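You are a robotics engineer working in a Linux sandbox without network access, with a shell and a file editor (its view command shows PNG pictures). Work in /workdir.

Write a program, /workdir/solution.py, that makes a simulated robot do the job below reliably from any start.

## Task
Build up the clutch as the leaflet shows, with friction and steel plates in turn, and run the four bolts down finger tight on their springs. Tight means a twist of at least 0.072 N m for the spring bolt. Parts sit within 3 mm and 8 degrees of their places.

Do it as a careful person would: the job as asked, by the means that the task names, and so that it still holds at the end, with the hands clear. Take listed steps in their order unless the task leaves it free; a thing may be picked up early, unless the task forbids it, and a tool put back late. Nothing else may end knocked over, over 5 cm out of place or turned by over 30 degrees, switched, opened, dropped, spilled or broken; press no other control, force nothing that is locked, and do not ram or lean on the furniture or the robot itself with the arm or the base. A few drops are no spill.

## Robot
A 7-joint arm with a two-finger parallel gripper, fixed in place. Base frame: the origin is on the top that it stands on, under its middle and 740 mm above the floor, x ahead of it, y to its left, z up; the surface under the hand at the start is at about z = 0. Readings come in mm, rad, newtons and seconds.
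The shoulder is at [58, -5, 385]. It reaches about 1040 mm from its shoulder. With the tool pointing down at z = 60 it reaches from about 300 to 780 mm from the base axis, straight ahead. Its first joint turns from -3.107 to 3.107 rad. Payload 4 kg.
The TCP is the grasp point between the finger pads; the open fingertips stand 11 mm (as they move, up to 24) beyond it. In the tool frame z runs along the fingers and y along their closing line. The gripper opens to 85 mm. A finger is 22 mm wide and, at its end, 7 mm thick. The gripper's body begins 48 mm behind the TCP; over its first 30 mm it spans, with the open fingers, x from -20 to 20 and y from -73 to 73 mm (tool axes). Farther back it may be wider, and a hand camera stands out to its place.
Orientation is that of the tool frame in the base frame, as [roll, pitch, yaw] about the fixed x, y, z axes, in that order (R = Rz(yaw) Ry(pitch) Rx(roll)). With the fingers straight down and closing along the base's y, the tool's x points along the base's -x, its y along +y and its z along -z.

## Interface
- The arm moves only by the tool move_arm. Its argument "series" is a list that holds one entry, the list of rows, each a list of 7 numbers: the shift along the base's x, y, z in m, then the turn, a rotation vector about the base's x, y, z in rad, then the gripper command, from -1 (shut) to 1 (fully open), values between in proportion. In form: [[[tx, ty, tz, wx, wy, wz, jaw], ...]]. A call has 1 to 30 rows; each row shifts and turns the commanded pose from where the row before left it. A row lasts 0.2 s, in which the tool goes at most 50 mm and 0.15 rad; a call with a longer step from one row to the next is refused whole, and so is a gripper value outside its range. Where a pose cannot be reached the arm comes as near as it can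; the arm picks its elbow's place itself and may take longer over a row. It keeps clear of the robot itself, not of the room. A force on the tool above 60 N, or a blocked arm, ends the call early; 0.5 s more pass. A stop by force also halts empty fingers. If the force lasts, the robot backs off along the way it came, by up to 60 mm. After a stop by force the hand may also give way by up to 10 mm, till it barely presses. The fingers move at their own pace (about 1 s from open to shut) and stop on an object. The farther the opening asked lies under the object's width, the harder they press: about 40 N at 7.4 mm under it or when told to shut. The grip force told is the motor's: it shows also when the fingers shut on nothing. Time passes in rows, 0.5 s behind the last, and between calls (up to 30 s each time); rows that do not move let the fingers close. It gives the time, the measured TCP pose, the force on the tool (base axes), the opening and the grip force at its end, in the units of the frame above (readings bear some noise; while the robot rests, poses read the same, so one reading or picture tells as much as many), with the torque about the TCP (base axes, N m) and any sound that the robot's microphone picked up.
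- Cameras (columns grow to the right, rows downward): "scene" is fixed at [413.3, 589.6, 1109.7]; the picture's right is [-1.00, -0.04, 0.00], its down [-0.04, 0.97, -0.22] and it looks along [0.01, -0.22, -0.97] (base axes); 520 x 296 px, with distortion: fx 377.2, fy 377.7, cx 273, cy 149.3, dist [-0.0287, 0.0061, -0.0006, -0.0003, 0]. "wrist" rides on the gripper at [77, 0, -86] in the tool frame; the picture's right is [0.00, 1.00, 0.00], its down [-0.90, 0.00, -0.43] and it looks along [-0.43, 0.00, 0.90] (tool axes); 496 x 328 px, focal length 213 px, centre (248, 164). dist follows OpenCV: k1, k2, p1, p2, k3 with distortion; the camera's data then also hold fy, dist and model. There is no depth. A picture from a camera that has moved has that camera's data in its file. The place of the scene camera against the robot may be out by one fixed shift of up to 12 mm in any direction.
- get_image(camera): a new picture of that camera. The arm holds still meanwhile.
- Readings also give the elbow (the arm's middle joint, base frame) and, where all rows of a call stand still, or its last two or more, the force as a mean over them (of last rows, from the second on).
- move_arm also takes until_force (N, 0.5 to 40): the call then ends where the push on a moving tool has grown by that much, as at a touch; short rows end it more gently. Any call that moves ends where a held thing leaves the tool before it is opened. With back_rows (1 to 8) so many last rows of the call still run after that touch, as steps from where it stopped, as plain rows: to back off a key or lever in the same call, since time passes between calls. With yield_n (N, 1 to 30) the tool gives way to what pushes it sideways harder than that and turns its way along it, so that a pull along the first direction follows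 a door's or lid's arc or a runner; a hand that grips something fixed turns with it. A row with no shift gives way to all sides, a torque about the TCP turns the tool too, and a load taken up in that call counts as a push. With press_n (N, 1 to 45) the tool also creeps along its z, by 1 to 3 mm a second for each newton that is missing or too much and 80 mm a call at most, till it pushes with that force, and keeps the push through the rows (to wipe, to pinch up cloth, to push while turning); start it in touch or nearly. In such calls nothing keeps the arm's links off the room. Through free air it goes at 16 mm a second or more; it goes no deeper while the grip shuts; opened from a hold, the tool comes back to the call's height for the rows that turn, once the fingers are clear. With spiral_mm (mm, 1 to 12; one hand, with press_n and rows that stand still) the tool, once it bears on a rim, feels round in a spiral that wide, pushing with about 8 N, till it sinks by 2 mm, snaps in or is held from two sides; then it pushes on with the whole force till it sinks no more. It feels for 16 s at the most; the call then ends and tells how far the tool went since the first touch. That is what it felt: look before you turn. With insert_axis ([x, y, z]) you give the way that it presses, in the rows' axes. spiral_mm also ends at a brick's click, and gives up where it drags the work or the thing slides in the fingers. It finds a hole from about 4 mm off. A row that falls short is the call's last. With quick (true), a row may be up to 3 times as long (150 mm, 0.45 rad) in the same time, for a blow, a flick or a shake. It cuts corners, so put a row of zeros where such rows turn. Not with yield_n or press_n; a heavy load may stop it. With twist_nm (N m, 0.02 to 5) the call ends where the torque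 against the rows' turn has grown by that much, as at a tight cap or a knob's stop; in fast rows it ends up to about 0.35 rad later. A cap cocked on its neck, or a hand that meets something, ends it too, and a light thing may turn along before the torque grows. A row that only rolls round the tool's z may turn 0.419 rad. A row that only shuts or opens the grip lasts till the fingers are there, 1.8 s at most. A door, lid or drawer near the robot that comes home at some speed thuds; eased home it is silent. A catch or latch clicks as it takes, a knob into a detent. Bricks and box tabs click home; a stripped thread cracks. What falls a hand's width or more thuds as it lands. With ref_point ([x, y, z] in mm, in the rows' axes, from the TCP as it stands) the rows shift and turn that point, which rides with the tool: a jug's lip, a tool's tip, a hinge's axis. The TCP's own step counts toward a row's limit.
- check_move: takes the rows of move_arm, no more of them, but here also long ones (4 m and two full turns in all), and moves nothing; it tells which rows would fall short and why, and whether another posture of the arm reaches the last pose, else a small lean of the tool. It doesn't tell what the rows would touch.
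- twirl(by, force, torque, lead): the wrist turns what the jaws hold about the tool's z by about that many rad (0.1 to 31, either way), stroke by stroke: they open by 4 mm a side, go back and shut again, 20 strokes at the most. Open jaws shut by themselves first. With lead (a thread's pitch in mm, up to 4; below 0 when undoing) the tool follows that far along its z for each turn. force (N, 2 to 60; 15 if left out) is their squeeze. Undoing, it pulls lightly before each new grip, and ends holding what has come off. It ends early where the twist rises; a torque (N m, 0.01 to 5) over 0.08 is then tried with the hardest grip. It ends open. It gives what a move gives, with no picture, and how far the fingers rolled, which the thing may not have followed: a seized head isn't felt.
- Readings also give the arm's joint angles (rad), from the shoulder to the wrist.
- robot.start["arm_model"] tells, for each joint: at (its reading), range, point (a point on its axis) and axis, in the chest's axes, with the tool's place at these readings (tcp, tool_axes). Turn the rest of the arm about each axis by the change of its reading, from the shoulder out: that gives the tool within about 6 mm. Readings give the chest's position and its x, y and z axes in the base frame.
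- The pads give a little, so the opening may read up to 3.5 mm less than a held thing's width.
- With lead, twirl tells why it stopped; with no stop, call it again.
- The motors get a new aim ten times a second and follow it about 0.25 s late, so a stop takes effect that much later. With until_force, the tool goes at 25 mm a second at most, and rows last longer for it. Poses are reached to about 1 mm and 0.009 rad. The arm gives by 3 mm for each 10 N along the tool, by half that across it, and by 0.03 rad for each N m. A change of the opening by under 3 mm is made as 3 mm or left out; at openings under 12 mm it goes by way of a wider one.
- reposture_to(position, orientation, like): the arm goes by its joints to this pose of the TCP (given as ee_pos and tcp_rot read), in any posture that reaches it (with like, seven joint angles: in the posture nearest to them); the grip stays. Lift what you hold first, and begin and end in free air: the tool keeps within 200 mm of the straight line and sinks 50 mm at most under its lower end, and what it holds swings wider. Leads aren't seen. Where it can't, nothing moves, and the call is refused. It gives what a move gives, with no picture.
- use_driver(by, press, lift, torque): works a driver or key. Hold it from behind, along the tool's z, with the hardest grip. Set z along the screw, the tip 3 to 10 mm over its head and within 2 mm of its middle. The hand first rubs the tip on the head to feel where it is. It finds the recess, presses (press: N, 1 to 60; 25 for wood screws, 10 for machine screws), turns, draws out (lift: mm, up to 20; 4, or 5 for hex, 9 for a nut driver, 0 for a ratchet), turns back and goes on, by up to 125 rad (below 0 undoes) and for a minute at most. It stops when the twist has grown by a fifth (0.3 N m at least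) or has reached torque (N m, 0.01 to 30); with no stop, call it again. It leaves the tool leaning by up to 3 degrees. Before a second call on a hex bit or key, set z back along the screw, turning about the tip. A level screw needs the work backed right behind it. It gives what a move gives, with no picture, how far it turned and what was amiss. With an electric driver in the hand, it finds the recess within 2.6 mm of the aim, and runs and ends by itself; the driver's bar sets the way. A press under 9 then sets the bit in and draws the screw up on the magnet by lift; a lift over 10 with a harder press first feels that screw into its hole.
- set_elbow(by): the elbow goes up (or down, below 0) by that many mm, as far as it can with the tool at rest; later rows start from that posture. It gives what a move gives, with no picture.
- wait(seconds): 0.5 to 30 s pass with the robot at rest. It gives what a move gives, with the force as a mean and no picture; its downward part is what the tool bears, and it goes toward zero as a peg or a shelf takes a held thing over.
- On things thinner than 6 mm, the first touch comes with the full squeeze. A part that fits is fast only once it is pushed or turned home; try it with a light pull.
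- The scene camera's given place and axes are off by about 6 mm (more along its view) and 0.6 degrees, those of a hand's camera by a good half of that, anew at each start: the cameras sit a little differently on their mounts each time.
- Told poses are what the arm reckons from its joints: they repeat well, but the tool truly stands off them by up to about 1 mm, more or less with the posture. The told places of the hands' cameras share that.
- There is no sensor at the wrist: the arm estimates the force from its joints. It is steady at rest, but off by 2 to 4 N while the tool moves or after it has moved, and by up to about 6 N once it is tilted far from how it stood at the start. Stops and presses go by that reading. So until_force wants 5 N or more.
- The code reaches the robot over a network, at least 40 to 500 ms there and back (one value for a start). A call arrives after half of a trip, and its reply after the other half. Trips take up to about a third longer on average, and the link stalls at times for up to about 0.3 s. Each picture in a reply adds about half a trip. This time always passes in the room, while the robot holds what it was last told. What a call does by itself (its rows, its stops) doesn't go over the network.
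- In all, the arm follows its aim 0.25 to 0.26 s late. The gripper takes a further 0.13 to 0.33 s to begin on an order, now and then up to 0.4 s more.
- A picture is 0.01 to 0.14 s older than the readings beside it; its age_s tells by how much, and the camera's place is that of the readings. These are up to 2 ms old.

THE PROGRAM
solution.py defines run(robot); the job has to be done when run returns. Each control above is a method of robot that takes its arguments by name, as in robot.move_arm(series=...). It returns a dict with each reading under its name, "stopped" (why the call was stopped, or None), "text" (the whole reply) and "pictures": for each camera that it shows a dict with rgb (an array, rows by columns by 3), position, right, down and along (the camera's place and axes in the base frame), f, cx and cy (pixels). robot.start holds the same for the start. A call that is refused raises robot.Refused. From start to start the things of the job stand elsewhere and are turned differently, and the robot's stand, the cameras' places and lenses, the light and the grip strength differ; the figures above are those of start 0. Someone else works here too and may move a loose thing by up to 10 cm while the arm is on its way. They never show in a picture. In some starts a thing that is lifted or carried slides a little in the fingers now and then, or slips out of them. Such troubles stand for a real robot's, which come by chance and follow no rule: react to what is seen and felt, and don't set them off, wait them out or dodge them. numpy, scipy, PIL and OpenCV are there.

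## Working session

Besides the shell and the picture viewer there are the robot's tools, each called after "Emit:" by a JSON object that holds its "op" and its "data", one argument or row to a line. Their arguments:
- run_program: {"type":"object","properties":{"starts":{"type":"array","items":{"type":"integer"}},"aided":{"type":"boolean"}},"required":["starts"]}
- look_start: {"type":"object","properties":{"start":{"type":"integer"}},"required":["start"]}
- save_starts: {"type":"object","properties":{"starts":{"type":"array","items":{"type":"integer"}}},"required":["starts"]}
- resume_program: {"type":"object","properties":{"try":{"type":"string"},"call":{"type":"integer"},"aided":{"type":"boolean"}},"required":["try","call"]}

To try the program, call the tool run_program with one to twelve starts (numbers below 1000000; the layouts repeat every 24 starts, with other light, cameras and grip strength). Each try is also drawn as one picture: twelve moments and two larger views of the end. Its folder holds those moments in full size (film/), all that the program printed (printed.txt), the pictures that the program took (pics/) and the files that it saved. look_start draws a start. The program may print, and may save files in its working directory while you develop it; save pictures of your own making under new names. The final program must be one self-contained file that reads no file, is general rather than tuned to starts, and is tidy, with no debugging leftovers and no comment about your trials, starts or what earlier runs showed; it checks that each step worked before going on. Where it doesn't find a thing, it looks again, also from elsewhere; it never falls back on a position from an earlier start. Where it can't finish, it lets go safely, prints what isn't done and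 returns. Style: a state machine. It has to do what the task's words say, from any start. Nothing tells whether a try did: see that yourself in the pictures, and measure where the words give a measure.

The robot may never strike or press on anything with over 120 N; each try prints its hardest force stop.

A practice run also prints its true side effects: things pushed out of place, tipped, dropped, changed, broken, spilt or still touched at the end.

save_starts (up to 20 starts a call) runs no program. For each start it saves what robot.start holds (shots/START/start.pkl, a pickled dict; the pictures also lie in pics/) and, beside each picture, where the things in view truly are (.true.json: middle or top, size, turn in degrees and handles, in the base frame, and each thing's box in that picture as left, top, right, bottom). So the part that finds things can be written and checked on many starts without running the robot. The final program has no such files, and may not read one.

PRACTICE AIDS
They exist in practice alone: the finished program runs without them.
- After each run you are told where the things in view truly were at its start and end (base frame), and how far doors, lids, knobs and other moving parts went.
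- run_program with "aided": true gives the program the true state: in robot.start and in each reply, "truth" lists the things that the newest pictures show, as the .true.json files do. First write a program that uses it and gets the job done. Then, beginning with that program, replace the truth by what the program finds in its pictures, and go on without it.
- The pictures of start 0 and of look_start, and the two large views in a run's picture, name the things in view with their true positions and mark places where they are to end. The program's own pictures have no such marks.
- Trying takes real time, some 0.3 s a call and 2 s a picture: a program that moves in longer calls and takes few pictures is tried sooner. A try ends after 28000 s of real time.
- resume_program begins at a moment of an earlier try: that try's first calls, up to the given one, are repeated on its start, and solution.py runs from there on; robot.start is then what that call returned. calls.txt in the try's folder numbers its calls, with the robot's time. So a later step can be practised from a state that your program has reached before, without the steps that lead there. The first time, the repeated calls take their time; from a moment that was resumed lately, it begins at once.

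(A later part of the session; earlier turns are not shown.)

View /workdir/v/a.png

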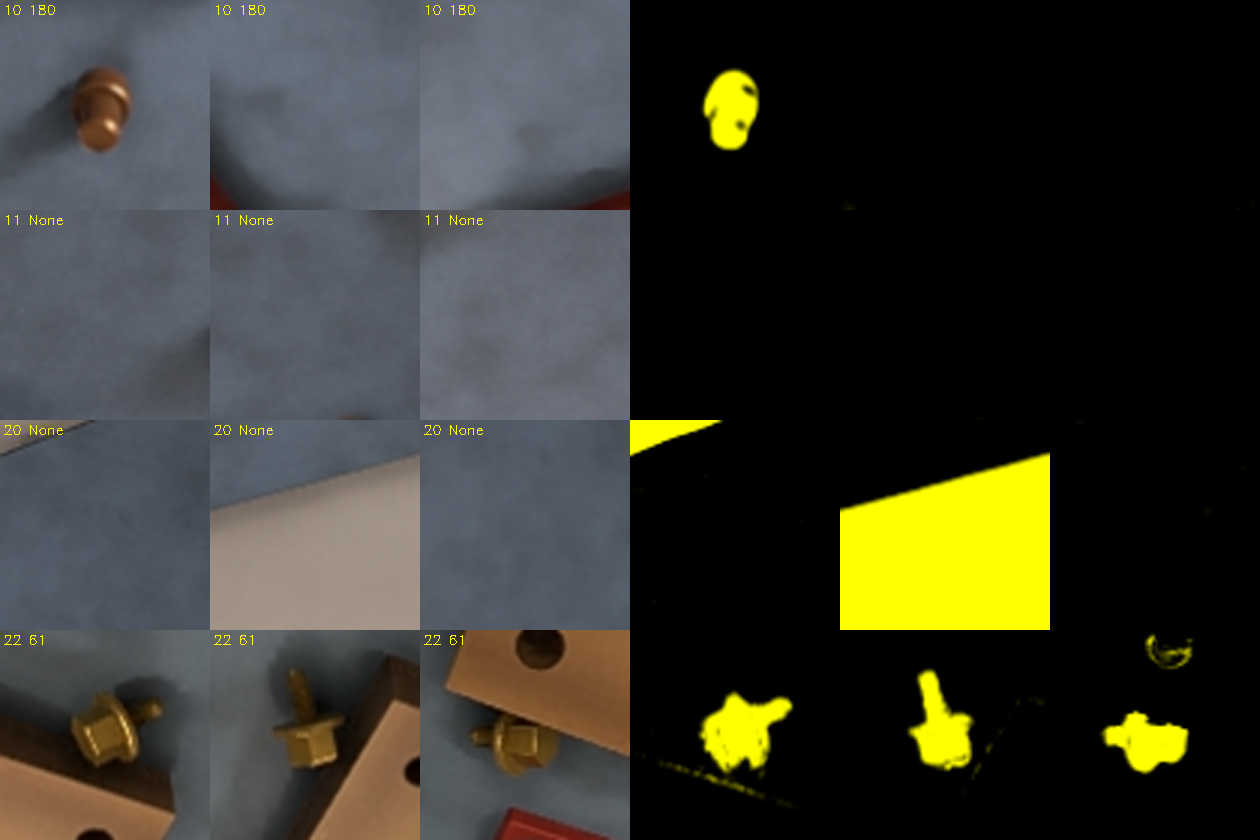

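```bash
cd /workdir && ls && wc -l src/*.py && cat src/a_base.py src/b_arm.py
```

```text
build.py
dev1.py
dev2.py
devbase.py
e1.py
e2.py
e3.py
e4.py
exp.py
g1.pkl
g2.pkl
geo.py
known.py
lib.py
pics
runs
shots
solution.py
src
start0
t1.py
t10.py
t11.py
t12.py
t2.py
t3.py
t4.py
t5.py
t6.py
t7.py
t8.py
t9.py
util.py
v
  209 src/a_base.py
  279 src/b_arm.py
  347 src/c_vision.py
  165 src/d_shapes.py
  219 src/e_parts.py
  167 src/f_bench.py
  133 src/g_eyes.py
 1519 total
"""Builds up the clutch: seven plates, pressure plate, bearing, pin, springs and bolts.

The hand camera is calibrated on the clutch basket, every part is found by fitting its known
shape to pictures, and a state machine takes each part through find, pick, fit and check.
Lengths are in mm and angles in rad, in the robot's base frame unless said otherwise.
"""
import itertools
from dataclasses import dataclass, field

import cv2
import numpy as np
from scipy import linalg, ndimage, optimize
from scipy.spatial.transform import Rotation

PI = np.pi
UP = np.array([0.0, 0.0, 1.0])


class Trouble(Exception):
    """A step did not work; the state machine recovers and tries again."""


class NoWay(Trouble):
    """The arm cannot get there."""


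class Dropped(Trouble):
    """The held part has left the fingers."""


# ---------------------------------------------------------------------------------------------
# Geometry
# ---------------------------------------------------------------------------------------------

def vec(*values):
    return np.array(values, float)


def unit(v):
    return v / (np.linalg.norm(v, axis=-1, keepdims=True) + 1e-12)


def wrap(angle, period=2 * PI):
    return (angle + period / 2) % period - period / 2


def heading(angle):
    return np.stack([np.cos(angle), np.sin(angle), np.zeros_like(angle, float)], -1)


def bearing_of(v):
    return np.arctan2(v[..., 1], v[..., 0])


def flat_distance(a, b):
    return np.linalg.norm((np.asarray(a)[..., :2] - np.asarray(b)[..., :2]), axis=-1)


def rot(rotvec):
    return Rotation.from_rotvec(rotvec).as_matrix()


def rotvec_of(matrix):
    return Rotation.from_matrix(matrix).as_rotvec()


def rot_z(angle):
    c, s = np.cos(angle), np.sin(angle)
    return np.array([[c, -s, 0], [s, c, 0], [0, 0, 1.0]])


def rot_y(angle):
    c, s = np.cos(angle), np.sin(angle)
    return np.array([[c, 0, s], [0, 1.0, 0], [-s, 0, c]])


def swing(a, b):
    """The shortest rotation that takes direction a to direction b."""
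    axis = np.cross(a, b)
    if np.linalg.norm(axis) < 1e-9:
        return np.eye(3) if a @ b > 0 else rot(PI * unit(np.cross(a, [0.6, 0.8, 0.1])))
    return rot(unit(axis) * np.arctan2(np.linalg.norm(axis), a @ b))


def tool_down(yaw):
    """Fingers straight down, with the hand camera looking toward the bearing yaw."""
    return rot_z(yaw) @ np.diag([-1.0, 1.0, -1.0])


@dataclass
class Pose:
    p: np.ndarray
    R: np.ndarray = field(default_factory=lambda: np.eye(3))

    def __call__(self, points):
        return np.asarray(points, float) @ self.R.T + self.p

    def __matmul__(self, other):
        return Pose(self(other.p), self.R @ other.R)

    def local(self, points):
        return (np.asarray(points, float) - self.p) @ self.R

    def shifted(self, by):
        return Pose(self.p + by, self.R)

    def nudged(self, by):
        """Shifted by the first three numbers and turned in place by the last three."""
        return Pose(self.p + by[:3], rot(by[3:6]) @ self.R)

    def offset_from(self, other):
        return np.r_[self.p - other.p, rotvec_of(self.R @ other.R.T)]

    def turned(self, angle):
        """Turned about its own z."""
        return Pose(self.p, self.R @ rot_z(angle))

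    @property
    def inverse(self):
        return Pose(-self.R.T @ self.p, self.R.T)

    @property
    def axis(self):
        return self.R[:, 2]

    @property
    def tilt(self):
        return float(np.arccos(np.clip(self.R[2, 2], -1, 1)))

    @property
    def yaw(self):
        return float(np.arctan2(self.R[1, 0] - self.R[0, 1], self.R[0, 0] + self.R[1, 1]))


def level(x, y, z=0.0, yaw=0.0):
    return Pose(vec(x, y, z), rot_z(yaw))


@dataclass
class Box:
    pose: Pose
    half: tuple

    def distance(self, points):
        d = np.abs(self.pose.local(points)) - self.half
        return np.linalg.norm(np.maximum(d, 0), axis=-1) + np.minimum(d.max(-1), 0)

    def pieces(self):
        return [self.pose(np.array(list(itertools.product((-1, 1), repeat=3))) * self.half)]


@dataclass
class Tube:
    """A cylinder about its pose's z, from low to high, hollow if it has a bore."""
    pose: Pose
    radius: float
    low: float
    high: float
    bore: float = -1e3

    def distance(self, points):
        q = self.pose.local(points)
        r = np.hypot(q[..., 0], q[..., 1])
        a = np.maximum(r - self.radius, self.bore - r)
        b = np.maximum(q[..., 2] - self.high, self.low - q[..., 2])
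        return np.hypot(np.maximum(a, 0), np.maximum(b, 0)) + np.minimum(np.maximum(a, b), 0)

    def pieces(self):
        """The corner points of convex pieces that make it up."""
        turn = heading(np.arange(25) * PI / 12)
        rings = self.pose([r * turn + z * UP for r in (self.radius, max(self.bore, 0))
                           for z in (self.low, self.high)])
        if self.bore < 0:
            return [rings[:2, :24].reshape(-1, 3)]
        return [rings[:, k:k + 2].reshape(-1, 3) for k in range(24)]


@dataclass
class Shrunk:
    solid: object
    by: float

    def distance(self, points):
        return self.solid.distance(points) + self.by


class Clutter:
    """Low things of no known shape: the marked cells of a level grid, up to a height."""

    def __init__(self, corner, cell, marked, height):
        self.corner, self.cell, self.height = corner, cell, height
        self.gap = cell * (ndimage.distance_transform_edt(~marked) - 0.5 if marked.any()
                           else np.full(marked.shape, 1e3))

    def distance(self, points):
        cells = np.moveaxis((points[..., 1::-1] - self.corner[1::-1]) / self.cell, -1, 0)
        aside = ndimage.map_coordinates(self.gap, cells, order=1, cval=1e3)
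        above = points[..., 2] - self.height
        return np.where(above > 0, np.hypot(np.maximum(aside, 0), above), aside)


def clearance(solids, points, radii=0.0, table=True):
    """The least gap between balls and the solids, taken over the points' last axis."""
    gap = points[..., 2] if table else np.full(points.shape[:-1], 1e3)
    for solid in solids:
        gap = np.minimum(gap, solid.distance(points))
    return (gap - radii).min(-1)


# ---------------------------------------------------------------------------------------------
# The arm and its hand
# ---------------------------------------------------------------------------------------------

SHOULDER = vec(60, 0, 385)
UPPER_ARM, FOREARM, WRIST = 420.8, 314.3, 309.5
JOINT_LOW = vec(-2.9, -2.1, -2.9, 0.28, -2.75, -1.88, -2.8)
JOINT_HIGH = vec(2.9, 2.1, 2.9, 2.42, 2.75, 1.88, 2.8)
STEP_MM, STEP_RAD = 1.0, np.radians(0.5)          # the arm takes its orders in these steps
STAND = [Box(level(15, 47, 82), (108, 176, 22)), Tube(level(15, 0), 112, 0, 70),
         Tube(level(60, 0), 50, 0, 300), Tube(level(-55, 172), 28, 0, 1200)]
BODY_BALLS = np.array(
    [(0, 0, -72, 33), (0, 0, -105, 42), (0, 0, -140, 44), (0, 0, -180, 44), (0, 0, -225, 46),
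     (0, 0, -270, 48), (0, 0, -310, 54), (79, 0, -102, 23), (52, 0, -122, 18),
     (-42, 0, -95, 20), (-42, 0, -120, 20), (52, -28, -152, 28), (52, 28, -152, 28)], float)


def finger_reach(opening):
    """How far the fingertips stand beyond the TCP."""
    return float(np.interp(opening, [12, 25, 42, 64, 85], [24.2, 23.9, 22.1, 17.8, 11.0]))


def finger_points(opening):
    """Points on the skin of both fingers, in the tool frame."""
    tip = finger_reach(opening)
    points = []
    for back in (0, 1.5, 4, 7, 10, 14, 18, 22, 26, 30, 34, 38):
        thick = np.interp(back, [0, 9, 12, 38], [7, 7, 10.5, 14])
        wide = 11 if back > 2 else 10 if back else 8.5
        points += [(x, side * (opening / 2 + y), tip - back) for x in np.linspace(-wide, wide, 7)
                   for y in (0, thick / 2, thick) for side in (-1, 1)]
    return np.array(points)


def hand_balls(opening):
    """Balls (x, y, z, radius) that cover the hand behind the finger pads."""
    root, half = finger_reach(opening) - 38, opening / 2
    links = [(x, side * y, z, 10) for x in (-8, 8) for side in (-1, 1) for y, z in
             ((half + 9, root - 4), (half + 21, root - 2), (half / 2 + 12, root - 22),
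              (half / 2 + 34, root - 18), (half / 2 + 43, -50), (half / 3 + 30, -62))]
    return np.vstack([links, BODY_BALLS])


def posture(pose, swivel=0.0):
    """Both sets of joint angles that reach a pose with the elbow swung aside by swivel."""
    line = pose.p - WRIST * pose.axis - SHOULDER
    span = np.linalg.norm(line)
    if not 200 < span < UPPER_ARM + FOREARM - 1:
        return []
    along = line / span
    above = unit(UP - along * along[2])
    side = vec(along[1], -along[0], 0) / np.hypot(along[0], along[1])
    foot = (span ** 2 + UPPER_ARM ** 2 - FOREARM ** 2) / (2 * span)
    elbow = foot * along + np.sqrt(UPPER_ARM ** 2 - foot ** 2) * (
        np.cos(swivel) * above + np.sin(swivel) * side)
    q1, q2 = np.arctan2(elbow[1], elbow[0]), np.arccos(elbow[2] / UPPER_ARM)
    frame = rot_z(q1) @ rot_y(q2)
    fore = (line - elbow) @ frame / FOREARM
    q3, q4 = -np.arctan2(fore[1], fore[0]), np.arccos(np.clip(fore[2], -1, 1))
    m = (frame @ rot_z(-q3) @ rot_y(q4)).T @ pose.R
    q5, q6 = -np.arctan2(m[1, 2], m[0, 2]), np.arccos(np.clip(m[2, 2], -1, 1))
    q7 = PI - np.arctan2(m[2, 1], -m[2, 0])
    return [wrap(vec(q1, q2, q3, q4, q5, q6, q7)),
            wrap(vec(q1, q2, q3, q4, q5 + PI, -q6, q7 + PI))]


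def postures(pose):
    """Usable joint angles for a pose, each with a cost for how awkward it is, best first."""
    found = []
    for swivel in (0.0, -0.35, 0.35, -0.7, 0.7):
        for q in posture(pose, swivel):
            room = np.minimum(q - JOINT_LOW, JOINT_HIGH - q)
            if room.min() > 0:
                cost = (abs(swivel) + 0.1 * abs(q[4]) + 2 * max(0, 0.25 - abs(q[5]))
                        + 1.5 * np.maximum(0, vec(0.2, 0.2, 0.2, 0.12, 0.6, 0.2, 0.6) - room).sum())
                found.append((cost, q))
    return sorted(found, key=lambda item: item[0])


class Arm:
    """Moves the hand, keeps the latest readings and plans paths round known solids."""

    def __init__(self, robot, solids):
        self.robot, self.solids = robot, solids
        self.reading = robot.start
        self.jaw = min(1.0, self.opening / 42.5 - 1)
        self.load = None                     # balls that cover the held part, in the tool frame
        model = robot.start["arm_model"]
        chest = Pose(vec(*robot.start["chest position"]), np.array(robot.start["chest axes"]).T)
        self.rest = vec(*model["at"])
        self.pivots = chest(model["point"])
        self.axes = unit(np.array(model["axis"]) @ chest.R.T)
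        self.rest_pose = self.pose

    @property
    def pose(self):
        return Pose(vec(*self.reading["ee_pos"]),
                    Rotation.from_euler("xyz", self.reading["tcp_rot"]).as_matrix())

    @property
    def joints(self):
        return vec(*self.reading["joint angles"])

    @property
    def opening(self):
        return float(self.reading["grip_width"])

    @property
    def force(self):
        return vec(*self.reading["contact_force"])

    @property
    def stopped(self):
        return self.reading["stopped"] or ""

    def call(self, control, **arguments):
        try:
            self.reading = getattr(self.robot, control)(**arguments)
        except self.robot.Refused as refusal:
            raise NoWay(f"{control} was refused: {refusal}") from refusal
        if self.load is not None and "held thing left" in self.stopped:
            self.load = None
            raise Dropped("the part slipped out of the fingers")
        return self.reading

    # -- planning

    def forward(self, joints):
        """TCP places, tool axes, elbows and wrists for rows of joint angles."""
        R, t, marks = np.eye(3), np.zeros(3), []
        for k, (pivot, axis) in enumerate(zip(self.pivots, self.axes)):
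            marks.append(R @ pivot + t)
            R = R @ rot(np.outer(joints[:, k] - self.rest[k], axis))
            t = marks[-1] - R @ pivot
        return R @ self.rest_pose.p + t, R @ self.rest_pose.R, marks[3], marks[5]

    def refine(self, q, pose):
        """Moves joint angles of the ideal arm onto the real one's for the same pose."""
        for _ in range(4):
            p, R, _, _ = self.forward(np.vstack([q, q + 1e-4 * np.eye(7)]))
            miss = np.hstack([p - pose.p, 300 * rotvec_of(R @ pose.R.T)])
            slope = (miss[1:] - miss[0]).T / 1e-4
            q = q - slope.T @ np.linalg.solve(slope @ slope.T + 100 * np.eye(6), miss[0])
        return q

    def link_gap(self, joints, solids):
        _, _, elbow, wrist = self.forward(np.atleast_2d(joints))
        share = np.linspace(0, 1, 8)[:, None, None]
        balls = np.concatenate([elbow + share[:6] * (SHOULDER - elbow),
                                elbow + share * (wrist - elbow)])
        return clearance(solids, balls.reshape(-1, 3), 52.0)

    def hand_gaps(self, p, R, solids):
        """The gaps between the hand with its load and the solids, at rows of tool poses."""
        tip, half = finger_reach(self.opening), self.opening / 2
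        balls = [hand_balls(self.opening),
                 [(0, side * (half + 4), tip - back, 13) for side in (-1, 1) for back in (9, 25)]]
        balls = np.vstack(balls + ([] if self.load is None else [self.load]))
        return clearance(solids, p[:, None] + np.einsum("nij,kj->nki", R, balls[:, :3]), balls[:, 3])

    def way_is_clear(self, marks, solids):
        """Whether straight ways through joint angles keep a gap, which may shrink toward the ends."""
        path = np.vstack([np.linspace(a, b, 3 + int(np.abs(b - a).max() / 0.03))
                          for a, b in zip(marks, marks[1:])])
        p, R, _, _ = self.forward(path)
        gaps = self.hand_gaps(p, R, solids)
        needed = np.minimum(*(gaps[end] - 3 + 0.15 * np.linalg.norm(p - p[end], axis=1) for end in (0, -1)))
        links = min(18, self.link_gap(path[[0, -1]], solids) - 3)
        return (gaps > np.minimum(needed, 24)).all() and self.link_gap(path, solids) > links

    def choose(self, pose, solids, near):
        """The cost and joint angles of the best posture for a pose, or None."""
        ranked = sorted(((cost + 0.12 * np.abs(q - near).max(), q) for cost, q in postures(pose)),
                        key=lambda item: item[0])
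        return next(((cost, q) for cost, q in ranked if self.link_gap(q, solids) > 12), None)

    def raised(self, pose, height, solids, near):
        """Joint angles for a pose above the given one, drawn in or out to be in reach."""
        outward = unit((pose.p - SHOULDER) * [1, 1, 0])
        for shift in (0, -50, 50, -100, 100, -180):
            via = pose.shifted(UP * max(0, height - pose.p[2]) + shift * outward)
            for q in sorted((q for _, q in postures(via)), key=lambda q: np.abs(q - near).sum()):
                if self.link_gap(q, solids) > 12:
                    return self.refine(q, via)
        return None

    def routes(self, pose, goal, solids):
        """Lists of joint angles that lead to a pose, the lower and more direct ones first."""
        yield [goal]
        for height in (110, 150, 200, 260, 340, 420):
            first = self.raised(self.pose, height, solids, self.joints)
            last = self.raised(pose, height, solids, goal)
            if first is not None and last is not None:
                yield from ([last, goal], [first, goal], [first, last, goal])
                middle = (first + last) / 2
                p, R, _, _ = self.forward(middle[None])
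                between = self.raised(Pose(p[0], R[0]), height, solids, middle)
                if between is not None:
                    yield [first, between, last, goal]

    # -- moving

    def travel(self, pose):
        """Goes to a pose in free air by the joints, clear of all that is known."""
        solids = self.solids()
        best = self.choose(pose, solids, self.joints)
        if best is None:
            raise NoWay("a pose is out of reach")
        goal = self.refine(best[1], pose)
        for route in self.routes(pose, goal, solids):
            marks = [self.joints] + route
            if self.way_is_clear(marks, solids):
                for a, b in zip(marks, marks[1:]):
                    self.follow(a, b, pose if b is goal else None)
                return
        raise NoWay("no clear way to a pose")

    def follow(self, start, end, pose):
        """Runs the joints from start to end, in pieces that keep the tool near a straight line."""
        p, R, _, _ = self.forward(np.linspace(start, end, 9))
        chord = np.linspace(p[0], p[-1], 9)
        if (np.linalg.norm(p - chord, axis=1).max() > 150
                or p[:, 2].min() < min(p[0, 2], p[-1, 2]) - 35):
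            self.follow(start, (start + end) / 2, None)
            self.follow((start + end) / 2, end, pose)
            return
        pose = pose or Pose(p[-1], R[-1])
        try:
            self.call("reposture_to", position=pose.p.tolist(), like=end.tolist(),
                      orientation=Rotation.from_matrix(pose.R).as_euler("xyz").tolist())
        except NoWay:
            for via in [Pose(p[k], R[k]) for k in (2, 4, 6)] + [pose]:
                if self.robot.check_move(series=[self.rows_to(via, 45)[:30]]).get("would fall short"):
                    raise
                self.line(via, 45)
        if self.stopped or np.linalg.norm(self.pose.p - pose.p) > 15:
            raise Trouble(f"the arm did not arrive: {self.stopped}")

    def rows_to(self, pose, pace):
        """Rows of whole steps along the straight line to a pose, pace mm each at most."""
        shift, turn = pose.p - self.pose.p, rotvec_of(pose.R @ self.pose.R.T)
        count = int(np.ceil(max(1, np.linalg.norm(shift) / pace, np.linalg.norm(turn) / 0.13)))
        steps = np.r_[[STEP_MM] * 3, [STEP_RAD] * 3]
        marks = np.round(np.outer(np.arange(count + 1) / count, np.r_[shift, turn]) / steps) * steps
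        return [[*(row[:3] / 1000), *row[3:], self.jaw] for row in np.diff(marks, axis=0)]

    def line(self, pose, pace=35.0, touch=None):
        """Goes straight to a pose. With touch it stops at that force and tells if it did."""
        rows = self.rows_to(pose, pace)
        extra = {} if touch is None else {"until_force": touch}
        for k in range(0, len(rows), 30):
            self.call("move_arm", series=[rows[k:k + 30]], **extra)
            if self.stopped:
                if touch is None:
                    raise Trouble(f"a move was stopped: {self.stopped}")
                return True
        if np.linalg.norm(self.pose.p - pose.p) > 8:
            raise Trouble("a move fell short")
        return False

    def settle(self, pose, pace=35.0):
        """Goes straight to a pose and trims the last step off the error."""
        for _ in range(3):
            rows = self.rows_to(pose, pace)
            self.call("move_arm", series=[rows + [[0, 0, 0, 0, 0, 0, self.jaw]]])
            if self.stopped:
                raise Trouble(f"a move was stopped: {self.stopped}")
            if (np.abs(self.pose.p - pose.p).max() < 0.7 * STEP_MM
                    and np.abs(rotvec_of(pose.R @ self.pose.R.T)).max() < 0.8 * STEP_RAD):
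                return

    def lift(self, height, pace=35.0):
        self.line(self.pose.shifted(UP * height), pace)

    def set_jaws(self, opening):
        self.jaw = float(np.clip(opening / 42.5 - 1, -1, 1))
        self.call("move_arm", series=[[[0, 0, 0, 0, 0, 0, self.jaw]]])
```

```bash
cd /workdir && cat src/c_vision.py
```

```text
# ---------------------------------------------------------------------------------------------
# Pictures and the fitting of outlines
# ---------------------------------------------------------------------------------------------

NO_SHIFT = Pose(np.zeros(3))
CAMERA_ON_TOOL = Pose(vec(77, 0, -86), np.array([[0, -0.902, -0.432], [1, 0, 0], [0, -0.432, 0.902]]))


def ramp(values, low, high):
    return np.clip((values - low) / (high - low), 0, 1).astype(np.float32)


def sample(image, uv):
    """Bilinear samples of an image; zero outside it."""
    flat = np.clip(uv.reshape(-1, 2), -1e4, 1e4).astype(np.float32)
    count = len(flat)
    flat = np.vstack([flat, np.zeros((512 - count % 512, 2), np.float32)]).reshape(-1, 512, 2)
    values = cv2.remap(image, flat, None, cv2.INTER_LINEAR)
    return values.reshape(-1, *image.shape[2:])[:count].reshape(uv.shape[:-1] + image.shape[2:])


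class Picture:
    """A picture with its camera. Those of the hand camera know the tool's pose and opening."""

    def __init__(self, data, mount=NO_SHIFT, tool=None, opening=None, mat=None):
        self.rgb = np.asarray(data["rgb"], np.float32)
        u, _, vt = np.linalg.svd(np.stack([data["right"], data["down"], data["along"]], 1))
        self.told = Pose(vec(*data["position"]), u @ vt)
        self.camera = self.told @ mount
        self.focal = vec(data["f"], data.get("fy", data["f"]))
        self.centre = vec(data["cx"], data["cy"])
        self.dist = vec(*data["dist"]) if data.get("dist") is not None else np.zeros(5)
        self.tool, self.opening = tool, opening
        self.smooth = cv2.GaussianBlur(self.rgb, (0, 0), 0.6)
        self.free = np.ones(self.rgb.shape[:2], np.float32)
        self.free[:2], self.free[-2:], self.free[:, :2], self.free[:, -2:] = 0, 0, 0, 0
        if tool is not None:
            self.mask_hand()
        self.set_mat(vec(100, 100, 100) if mat is None else mat)

    def set_mat(self, mat):
        """Colours are judged as log ratios to the colour of the bench mat."""
        tone = np.log((self.smooth + 6) / (mat + 6)).astype(np.float32)
        self.red = tone[..., 0] - tone[..., 1]
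        self.yellow = tone[..., 1] - tone[..., 2]
        self.warm = tone[..., 0] - tone[..., 2]
        self.bright = tone[..., 1]

    def mask_hand(self):
        fingers, links = finger_points(self.opening), hand_balls(self.opening)[:-len(BODY_BALLS)]
        links = (links[:, None, :3] + 10 * np.vstack([np.eye(3), -np.eye(3)])).reshape(-1, 3)
        hand = np.zeros(self.free.shape, np.uint8)
        for points, side in itertools.product((fingers, links), (-1, 1)):
            self.fill(hand, self.tool(points[side * points[:, 1] >= 0]))
        self.fill(hand, self.tool(list(itertools.product((-20, 20), (-40, 40), (-48, -60)))))
        self.free[cv2.dilate(hand, np.ones((3, 3))) > 0] = 0

    def fill(self, mask, points, value=1):
        """Paints the convex hull of some points into a mask."""
        uv = self.project(points)
        uv = np.round(16 * uv[np.abs(uv).max(1) < 5e3]).astype(np.int32)
        if len(uv) > 2:
            cv2.fillConvexPoly(mask, cv2.convexHull(uv), value, shift=4)

    def cover(self, solids, grow=0):
        """The pixels that the solids take up."""
        mask = np.zeros(self.free.shape, np.uint8)
        for solid in solids:
            for piece in solid.pieces():
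                self.fill(mask, piece)
        return cv2.dilate(mask, np.ones((2 * grow + 1, 2 * grow + 1))) > 0

    def project(self, points):
        q = self.camera.local(points)
        xy = q[..., :2] / np.maximum(q[..., 2:], 1e-3)
        if self.dist.any():
            k1, k2, p1, p2, k3 = self.dist
            x, y = xy[..., 0], xy[..., 1]
            r2 = np.minimum(x * x + y * y, 2.5)
            gain = 1 + r2 * (k1 + r2 * (k2 + r2 * k3))
            xy = np.stack([x * gain + 2 * p1 * x * y + p2 * (r2 + 2 * x * x),
                           y * gain + p1 * (r2 + 2 * y * y) + 2 * p2 * x * y], -1)
        return self.centre + self.focal * xy

    def rays(self, uv):
        """The directions in which pixels of an undistorted picture look."""
        xy = (uv - self.centre) / self.focal
        return unit(np.concatenate([xy, np.ones_like(xy[..., :1])], -1)) @ self.camera.R.T

    def at(self, image, points):
        return sample(image, self.project(points))

    def sees(self, points, solids=()):
        """Which points are in the picture and hidden by neither the hand nor the solids."""
        points = np.asarray(points, float)
        seen = self.at(self.free, points) > 0.99
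        if solids:
            steps = np.r_[1.5:30:2.0, 30:130:5.0][:, None]
            way = points[..., None, :] + steps * unit(self.camera.p - points)[..., None, :]
            seen &= clearance(solids, way, table=False) > -0.3
        return seen

    def find_edges(self, points, tangents, reach):
        """For points of an outline: picture normals, the offsets of the nearest edges, validity."""
        uv = self.project(points)
        along = unit(self.project(points + 0.1 * tangents) - uv)
        normal = np.stack([-along[:, 1], along[:, 0]], 1)
        offsets = np.arange(-reach - 0.5, reach + 0.51, 0.25)
        profile = sample(self.smooth, uv[:, None] + offsets[:, None] * normal[:, None])
        slope = np.linalg.norm(profile[:, 4:] - profile[:, :-4], axis=-1)
        offsets = offsets[2:-2]
        best = (slope * np.exp(-0.5 * (offsets / reach) ** 2)).argmax(1)
        peak = slope[np.arange(len(best)), best]
        near = np.abs(offsets - offsets[best][:, None]) <= 1
        weight = np.maximum(slope - 0.6 * peak[:, None], 0) * near
        offset = (weight * offsets).sum(1) / (weight.sum(1) + 1e-9)
        return normal, offset, (best > 0) & (best < len(offsets) - 1) & (peak > 6)

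    def edge_strength(self, points, tangents):
        """How plainly an edge runs through each point along its tangent, from 0 to 1."""
        uv = self.project(points)
        along = 0.7 * unit(self.project(points + 0.1 * tangents) - uv)
        across = np.stack([-along[..., 1], along[..., 0]], -1)
        slopes = [np.linalg.norm(sample(self.smooth, uv + d) - sample(self.smooth, uv - d), axis=-1)
                  for d in (across, along)]
        slope = np.maximum(slopes[0] - slopes[1], 0)
        return slope / (slope + 15) * (sample(self.free, uv) > 0.99)


class Grid:
    """A level square of cells onto which pictures are laid."""

    def __init__(self, centre, half, cell, height):
        self.cell = cell
        ticks = np.arange(-int(half / cell), int(half / cell) + 1) * cell
        x, y = np.meshgrid(centre[0] + ticks, centre[1] + ticks)
        self.points = np.stack([x, y, np.full_like(x, height)], -1)

    def mosaic(self, pictures, feature):
        """A feature of the pictures on the grid, nearer cameras counting more, and where seen."""
        total, weight = 0.0, 0.0
        for picture in pictures:
            uv = picture.project(self.points)
            span = np.linalg.norm(self.points - picture.camera.p, axis=-1)
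            share = (sample(picture.free, uv) > 0.99) * (300 / span) ** 10
            total, weight = total + share * sample(feature(picture), uv), weight + share
        return (total / (weight + 1e-12)).astype(np.float32), weight > 0

    def matches(self, image, template, radius, yaws, count, apart):
        """The best places of a template as (score, level pose).

        The template maps x and y to a list of (region, weight); the score is the weighted sum of
        the image's means over the regions.
        """
        ticks = np.arange(-int(radius / self.cell), int(radius / self.cell) + 1) * self.cell
        x, y = np.meshgrid(ticks, ticks)
        best, turn = np.full(image.shape, -9.0), np.zeros(image.shape)
        for yaw in yaws:
            c, s = np.cos(yaw), np.sin(yaw)
            kernel = sum(weight * region / region.sum()
                         for region, weight in template(c * x + s * y, c * y - s * x))
            score = cv2.filter2D(image, -1, kernel.astype(np.float32),
                                 borderType=cv2.BORDER_CONSTANT)
            turn[score > best] = yaw
            best = np.maximum(best, score)
        found = []
        for _ in range(count):
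            k = np.unravel_index(best.argmax(), best.shape)
            found.append((float(best[k]), level(*self.points[k], turn[k])))
            best[flat_distance(self.points, self.points[k]) < apart] = -9
        return found


@dataclass
class Outline:
    """Edge points of a shape. Where the wall under an edge faces the camera, its foot counts."""
    points: np.ndarray
    tangents: np.ndarray
    walls: np.ndarray                        # outward normals times the wall's height

    def __add__(self, other):
        return Outline(np.vstack([self.points, other.points]),
                       np.vstack([self.tangents, other.tangents]),
                       np.vstack([self.walls, other.walls]))

    def moved(self, pose):
        return Outline(pose(self.points), self.tangents @ pose.R.T, self.walls @ pose.R.T)

    def repeated(self, count):
        copies = [self.moved(level(0, 0, 0, 2 * PI * k / count)) for k in range(count)]
        return sum(copies[1:], copies[0])

    def seen_from(self, pose, eye):
        """The points and tangents in the base frame, and how far each can be trusted."""
        sight = unit(pose.local(eye) - self.points)
        facing = (self.walls * sight).sum(1)
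        points = self.points - np.outer((facing > 0) * np.linalg.norm(self.walls, axis=1), UP)
        return pose(points), self.tangents @ pose.R.T, np.where(facing > 0.3, 0.4, 1.0)


def arc(radius, z, count, start=0.0, end=2 * PI, wall=0.0, centre=(0, 0)):
    """Edge points on a circle; wall is the height under it, below zero for a bore."""
    angles = start + (end - start) * (np.arange(count) + 0.5) / count
    return Outline(radius * heading(angles) + [*centre, z], heading(angles + PI / 2),
                   wall * heading(angles))


def stroke(start, end, count, wall=0.0):
    """Edge points on a level line whose wall is on its right."""
    start, end = vec(*start), vec(*end)
    along = np.tile(unit(end - start), (count, 1))
    points = start + np.outer((np.arange(count) + 0.5) / count, end - start)
    return Outline(points, along, wall * np.cross(along, UP))


def rectangle(half_x, half_y, z, count, wall=0.0):
    sides = (stroke((half_x, -half_y, z), (half_x, half_y, z), count, wall)
             + stroke((half_x, half_y, z), (-half_x, half_y, z), count, wall))
    return sides.repeated(2)


def scan_outline(pictures, outline, poses, hiders=lambda pose: ()):
    """How well the pictures' edges bear out an outline at each of some poses near each other."""
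    scores = np.zeros(len(poses))
    for picture in pictures:
        points, tangents, trust = outline.seen_from(poses[0], picture.camera.p)
        seen = picture.sees(points, hiders(poses[0]))
        points, tangents = poses[0].local(points[seen]), tangents[seen] @ poses[0].R
        p, R = np.array([pose.p for pose in poses]), np.array([pose.R.T for pose in poses])
        scores += picture.edge_strength(points @ R + p[:, None], tangents @ R) @ trust[seen]
    return scores / (len(pictures) * len(outline.points))


def slide_outline(pictures, outline, pose, span, step, hiders=lambda pose: ()):
    """The level shift of a pose, by span at most, at which an outline fits the pictures best."""
    ticks = np.arange(-int(span / step), int(span / step) + 1) * step
    poses = [pose] + [pose.shifted((x, y, 0)) for x in ticks for y in ticks]
    return poses[scan_outline(pictures, outline, poses, hiders).argmax()]


def freedoms(spread, axes=np.eye(3)):
    """Columns for how far a pose may be off: three shifts and three turns along some axes."""
    return linalg.block_diag(axes, axes) * spread


def fit_outline(pictures, outline, pose, free, reaches, hiders=lambda pose: (), mount=None):
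    """Moves an outline onto the edges in the pictures; returns its pose and the share that fits.

    With a mount, the hand camera's error is fitted too, and returned as a third value.
    """
    share, drift = 0.0, np.zeros(6)
    if mount is not None:
        spread = vec(5, 5, 8, 0.012, 0.012, 0.012)
        free = linalg.block_diag(free, freedoms(spread))
        drift = np.r_[drift, mount.offset_from(NO_SHIFT) / spread]
    for reach in reaches:
        rows, misses, weights, looked = [], [], [], 0
        for picture in pictures:
            points, tangents, trust = outline.seen_from(pose, picture.camera.p)
            seen = picture.sees(points, hiders(pose))
            if seen.sum() < 3:
                continue
            looked += seen.sum()
            normal, offset, valid = picture.find_edges(points[seen], tangents[seen], reach)
            points, normal = points[seen][valid], normal[valid] * picture.focal
            q = picture.camera.local(points)
            pull = np.c_[normal, -(normal * q[:, :2]).sum(1) / q[:, 2]] / q[:, 2:]
            push = pull @ picture.camera.R.T
            columns = [push, np.cross(points - pose.p, push)]
            rows.append(np.hstack(columns + ([] if mount is None else [-pull, -np.cross(q, pull)])))
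            misses.append(offset[valid])
            weights.append(trust[seen][valid])
        if not looked:
            break
        rows, misses, weights = np.vstack(rows) @ free, np.concatenate(misses), np.concatenate(weights)
        step = np.zeros(len(drift))
        for scale in (0.6 * reach, 0.4 * reach, 0.25 * reach, 0.25 * reach):
            w = weights / (1 + ((misses - rows @ step) / scale) ** 2) ** 2
            step = np.linalg.solve((rows.T * w) @ rows + np.eye(len(drift)),
                                   (rows.T * w) @ misses - drift)
        pose, drift = pose.nudged(free @ step), drift + step
        share = float((np.abs(misses - rows @ step) < 0.7).sum() / looked)
        if mount is not None:
            mount = mount @ NO_SHIFT.nudged((free @ step)[6:])
            for picture in pictures:
                picture.camera = picture.told @ mount
    return (pose, share) if mount is None else (pose, share, mount)


class Patch:
    """The piece of a picture round a small part, with how much each pixel is of its colour."""
    FINE = 4

    def __init__(self, picture, place, size, colour, hiders=(), alike=()):
        """Pixels behind the hiders or on solids that are alike in colour do not count."""
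        self.picture = picture
        depth = max(picture.camera.local(place)[2], 50.0)
        half = int(size * picture.focal[0] / depth * 1.25) + 3
        self.corner = np.round(picture.project(place)) - half
        uv = np.stack(np.meshgrid(*[np.arange(2 * half + 1)] * 2), -1) + self.corner
        self.share = sample(colour(picture), uv)
        self.weight = sample(picture.free * ~picture.cover(alike, 1), uv)
        if hiders:
            span = np.linalg.norm(place - picture.camera.p) - 10
            seen = picture.sees(picture.camera.p + span * picture.rays(uv[::3, ::3]), hiders)
            self.weight *= cv2.resize(seen.astype(np.float32), self.share.shape)

    def draw(self, pieces, pose):
        fine = np.zeros(np.multiply(self.share.shape, self.FINE), np.uint8)
        for piece in pieces:
            uv = (self.picture.project(pose(piece)) - self.corner + 0.5) * self.FINE - 0.5
            uv -= 0.6 * unit(uv - uv.mean(0))           # filling takes in the border's pixels
            hull = cv2.convexHull(np.round(16 * np.clip(uv, -2e3, 2e3)).astype(np.int32))
            cv2.fillConvexPoly(fine, hull, 255, shift=4)
        image = cv2.resize(fine, self.share.shape, interpolation=cv2.INTER_AREA)
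        return cv2.GaussianBlur(image.astype(np.float32) / 255, (0, 0), 0.7)

    def misses(self, pieces, pose):
        return ((self.share - self.draw(pieces, pose)) * self.weight).ravel()

    def overlap(self, pieces, pose):
        """How well the shape and the colour cover each other, from 0 to 1."""
        drawn = self.draw(pieces, pose)
        near = self.weight * (cv2.dilate(drawn, np.ones((13, 13))) > 0.3)
        both, either = np.minimum(drawn, self.share) * near, np.maximum(drawn, self.share) * near
        return float(1.05 * both.sum() / (either.sum() + 0.05 * drawn.sum() + 1e-6))


def fit_silhouette(patches, pieces, pose, free, rounds=8):
    """Moves a shape onto its colour in the patches; returns its pose and the mean overlap."""
    sizes = np.linalg.norm(free * vec(1, 1, 1, 10, 10, 10)[:, None], axis=0)
    free, nudges = free[:, sizes > 0.05], 0.5 / sizes[sizes > 0.05]
    drift = np.zeros(len(nudges))

    def misses(at):
        return np.concatenate([patch.misses(pieces, at) for patch in patches])

    for _ in range(rounds):
        rows = np.stack([(misses(pose.nudged(-size * way)) - misses(pose.nudged(size * way))) / (2 * size)
                         for way, size in zip(free.T, nudges)], 1)
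        step = np.linalg.solve(rows.T @ rows + np.eye(len(drift)), rows.T @ misses(pose) - drift)
        pose, drift = pose.nudged(free @ step), drift + step
        if np.abs(step / nudges).max() < 0.05:
            break
    return pose, float(np.mean([patch.overlap(pieces, pose) for patch in patches]))
```

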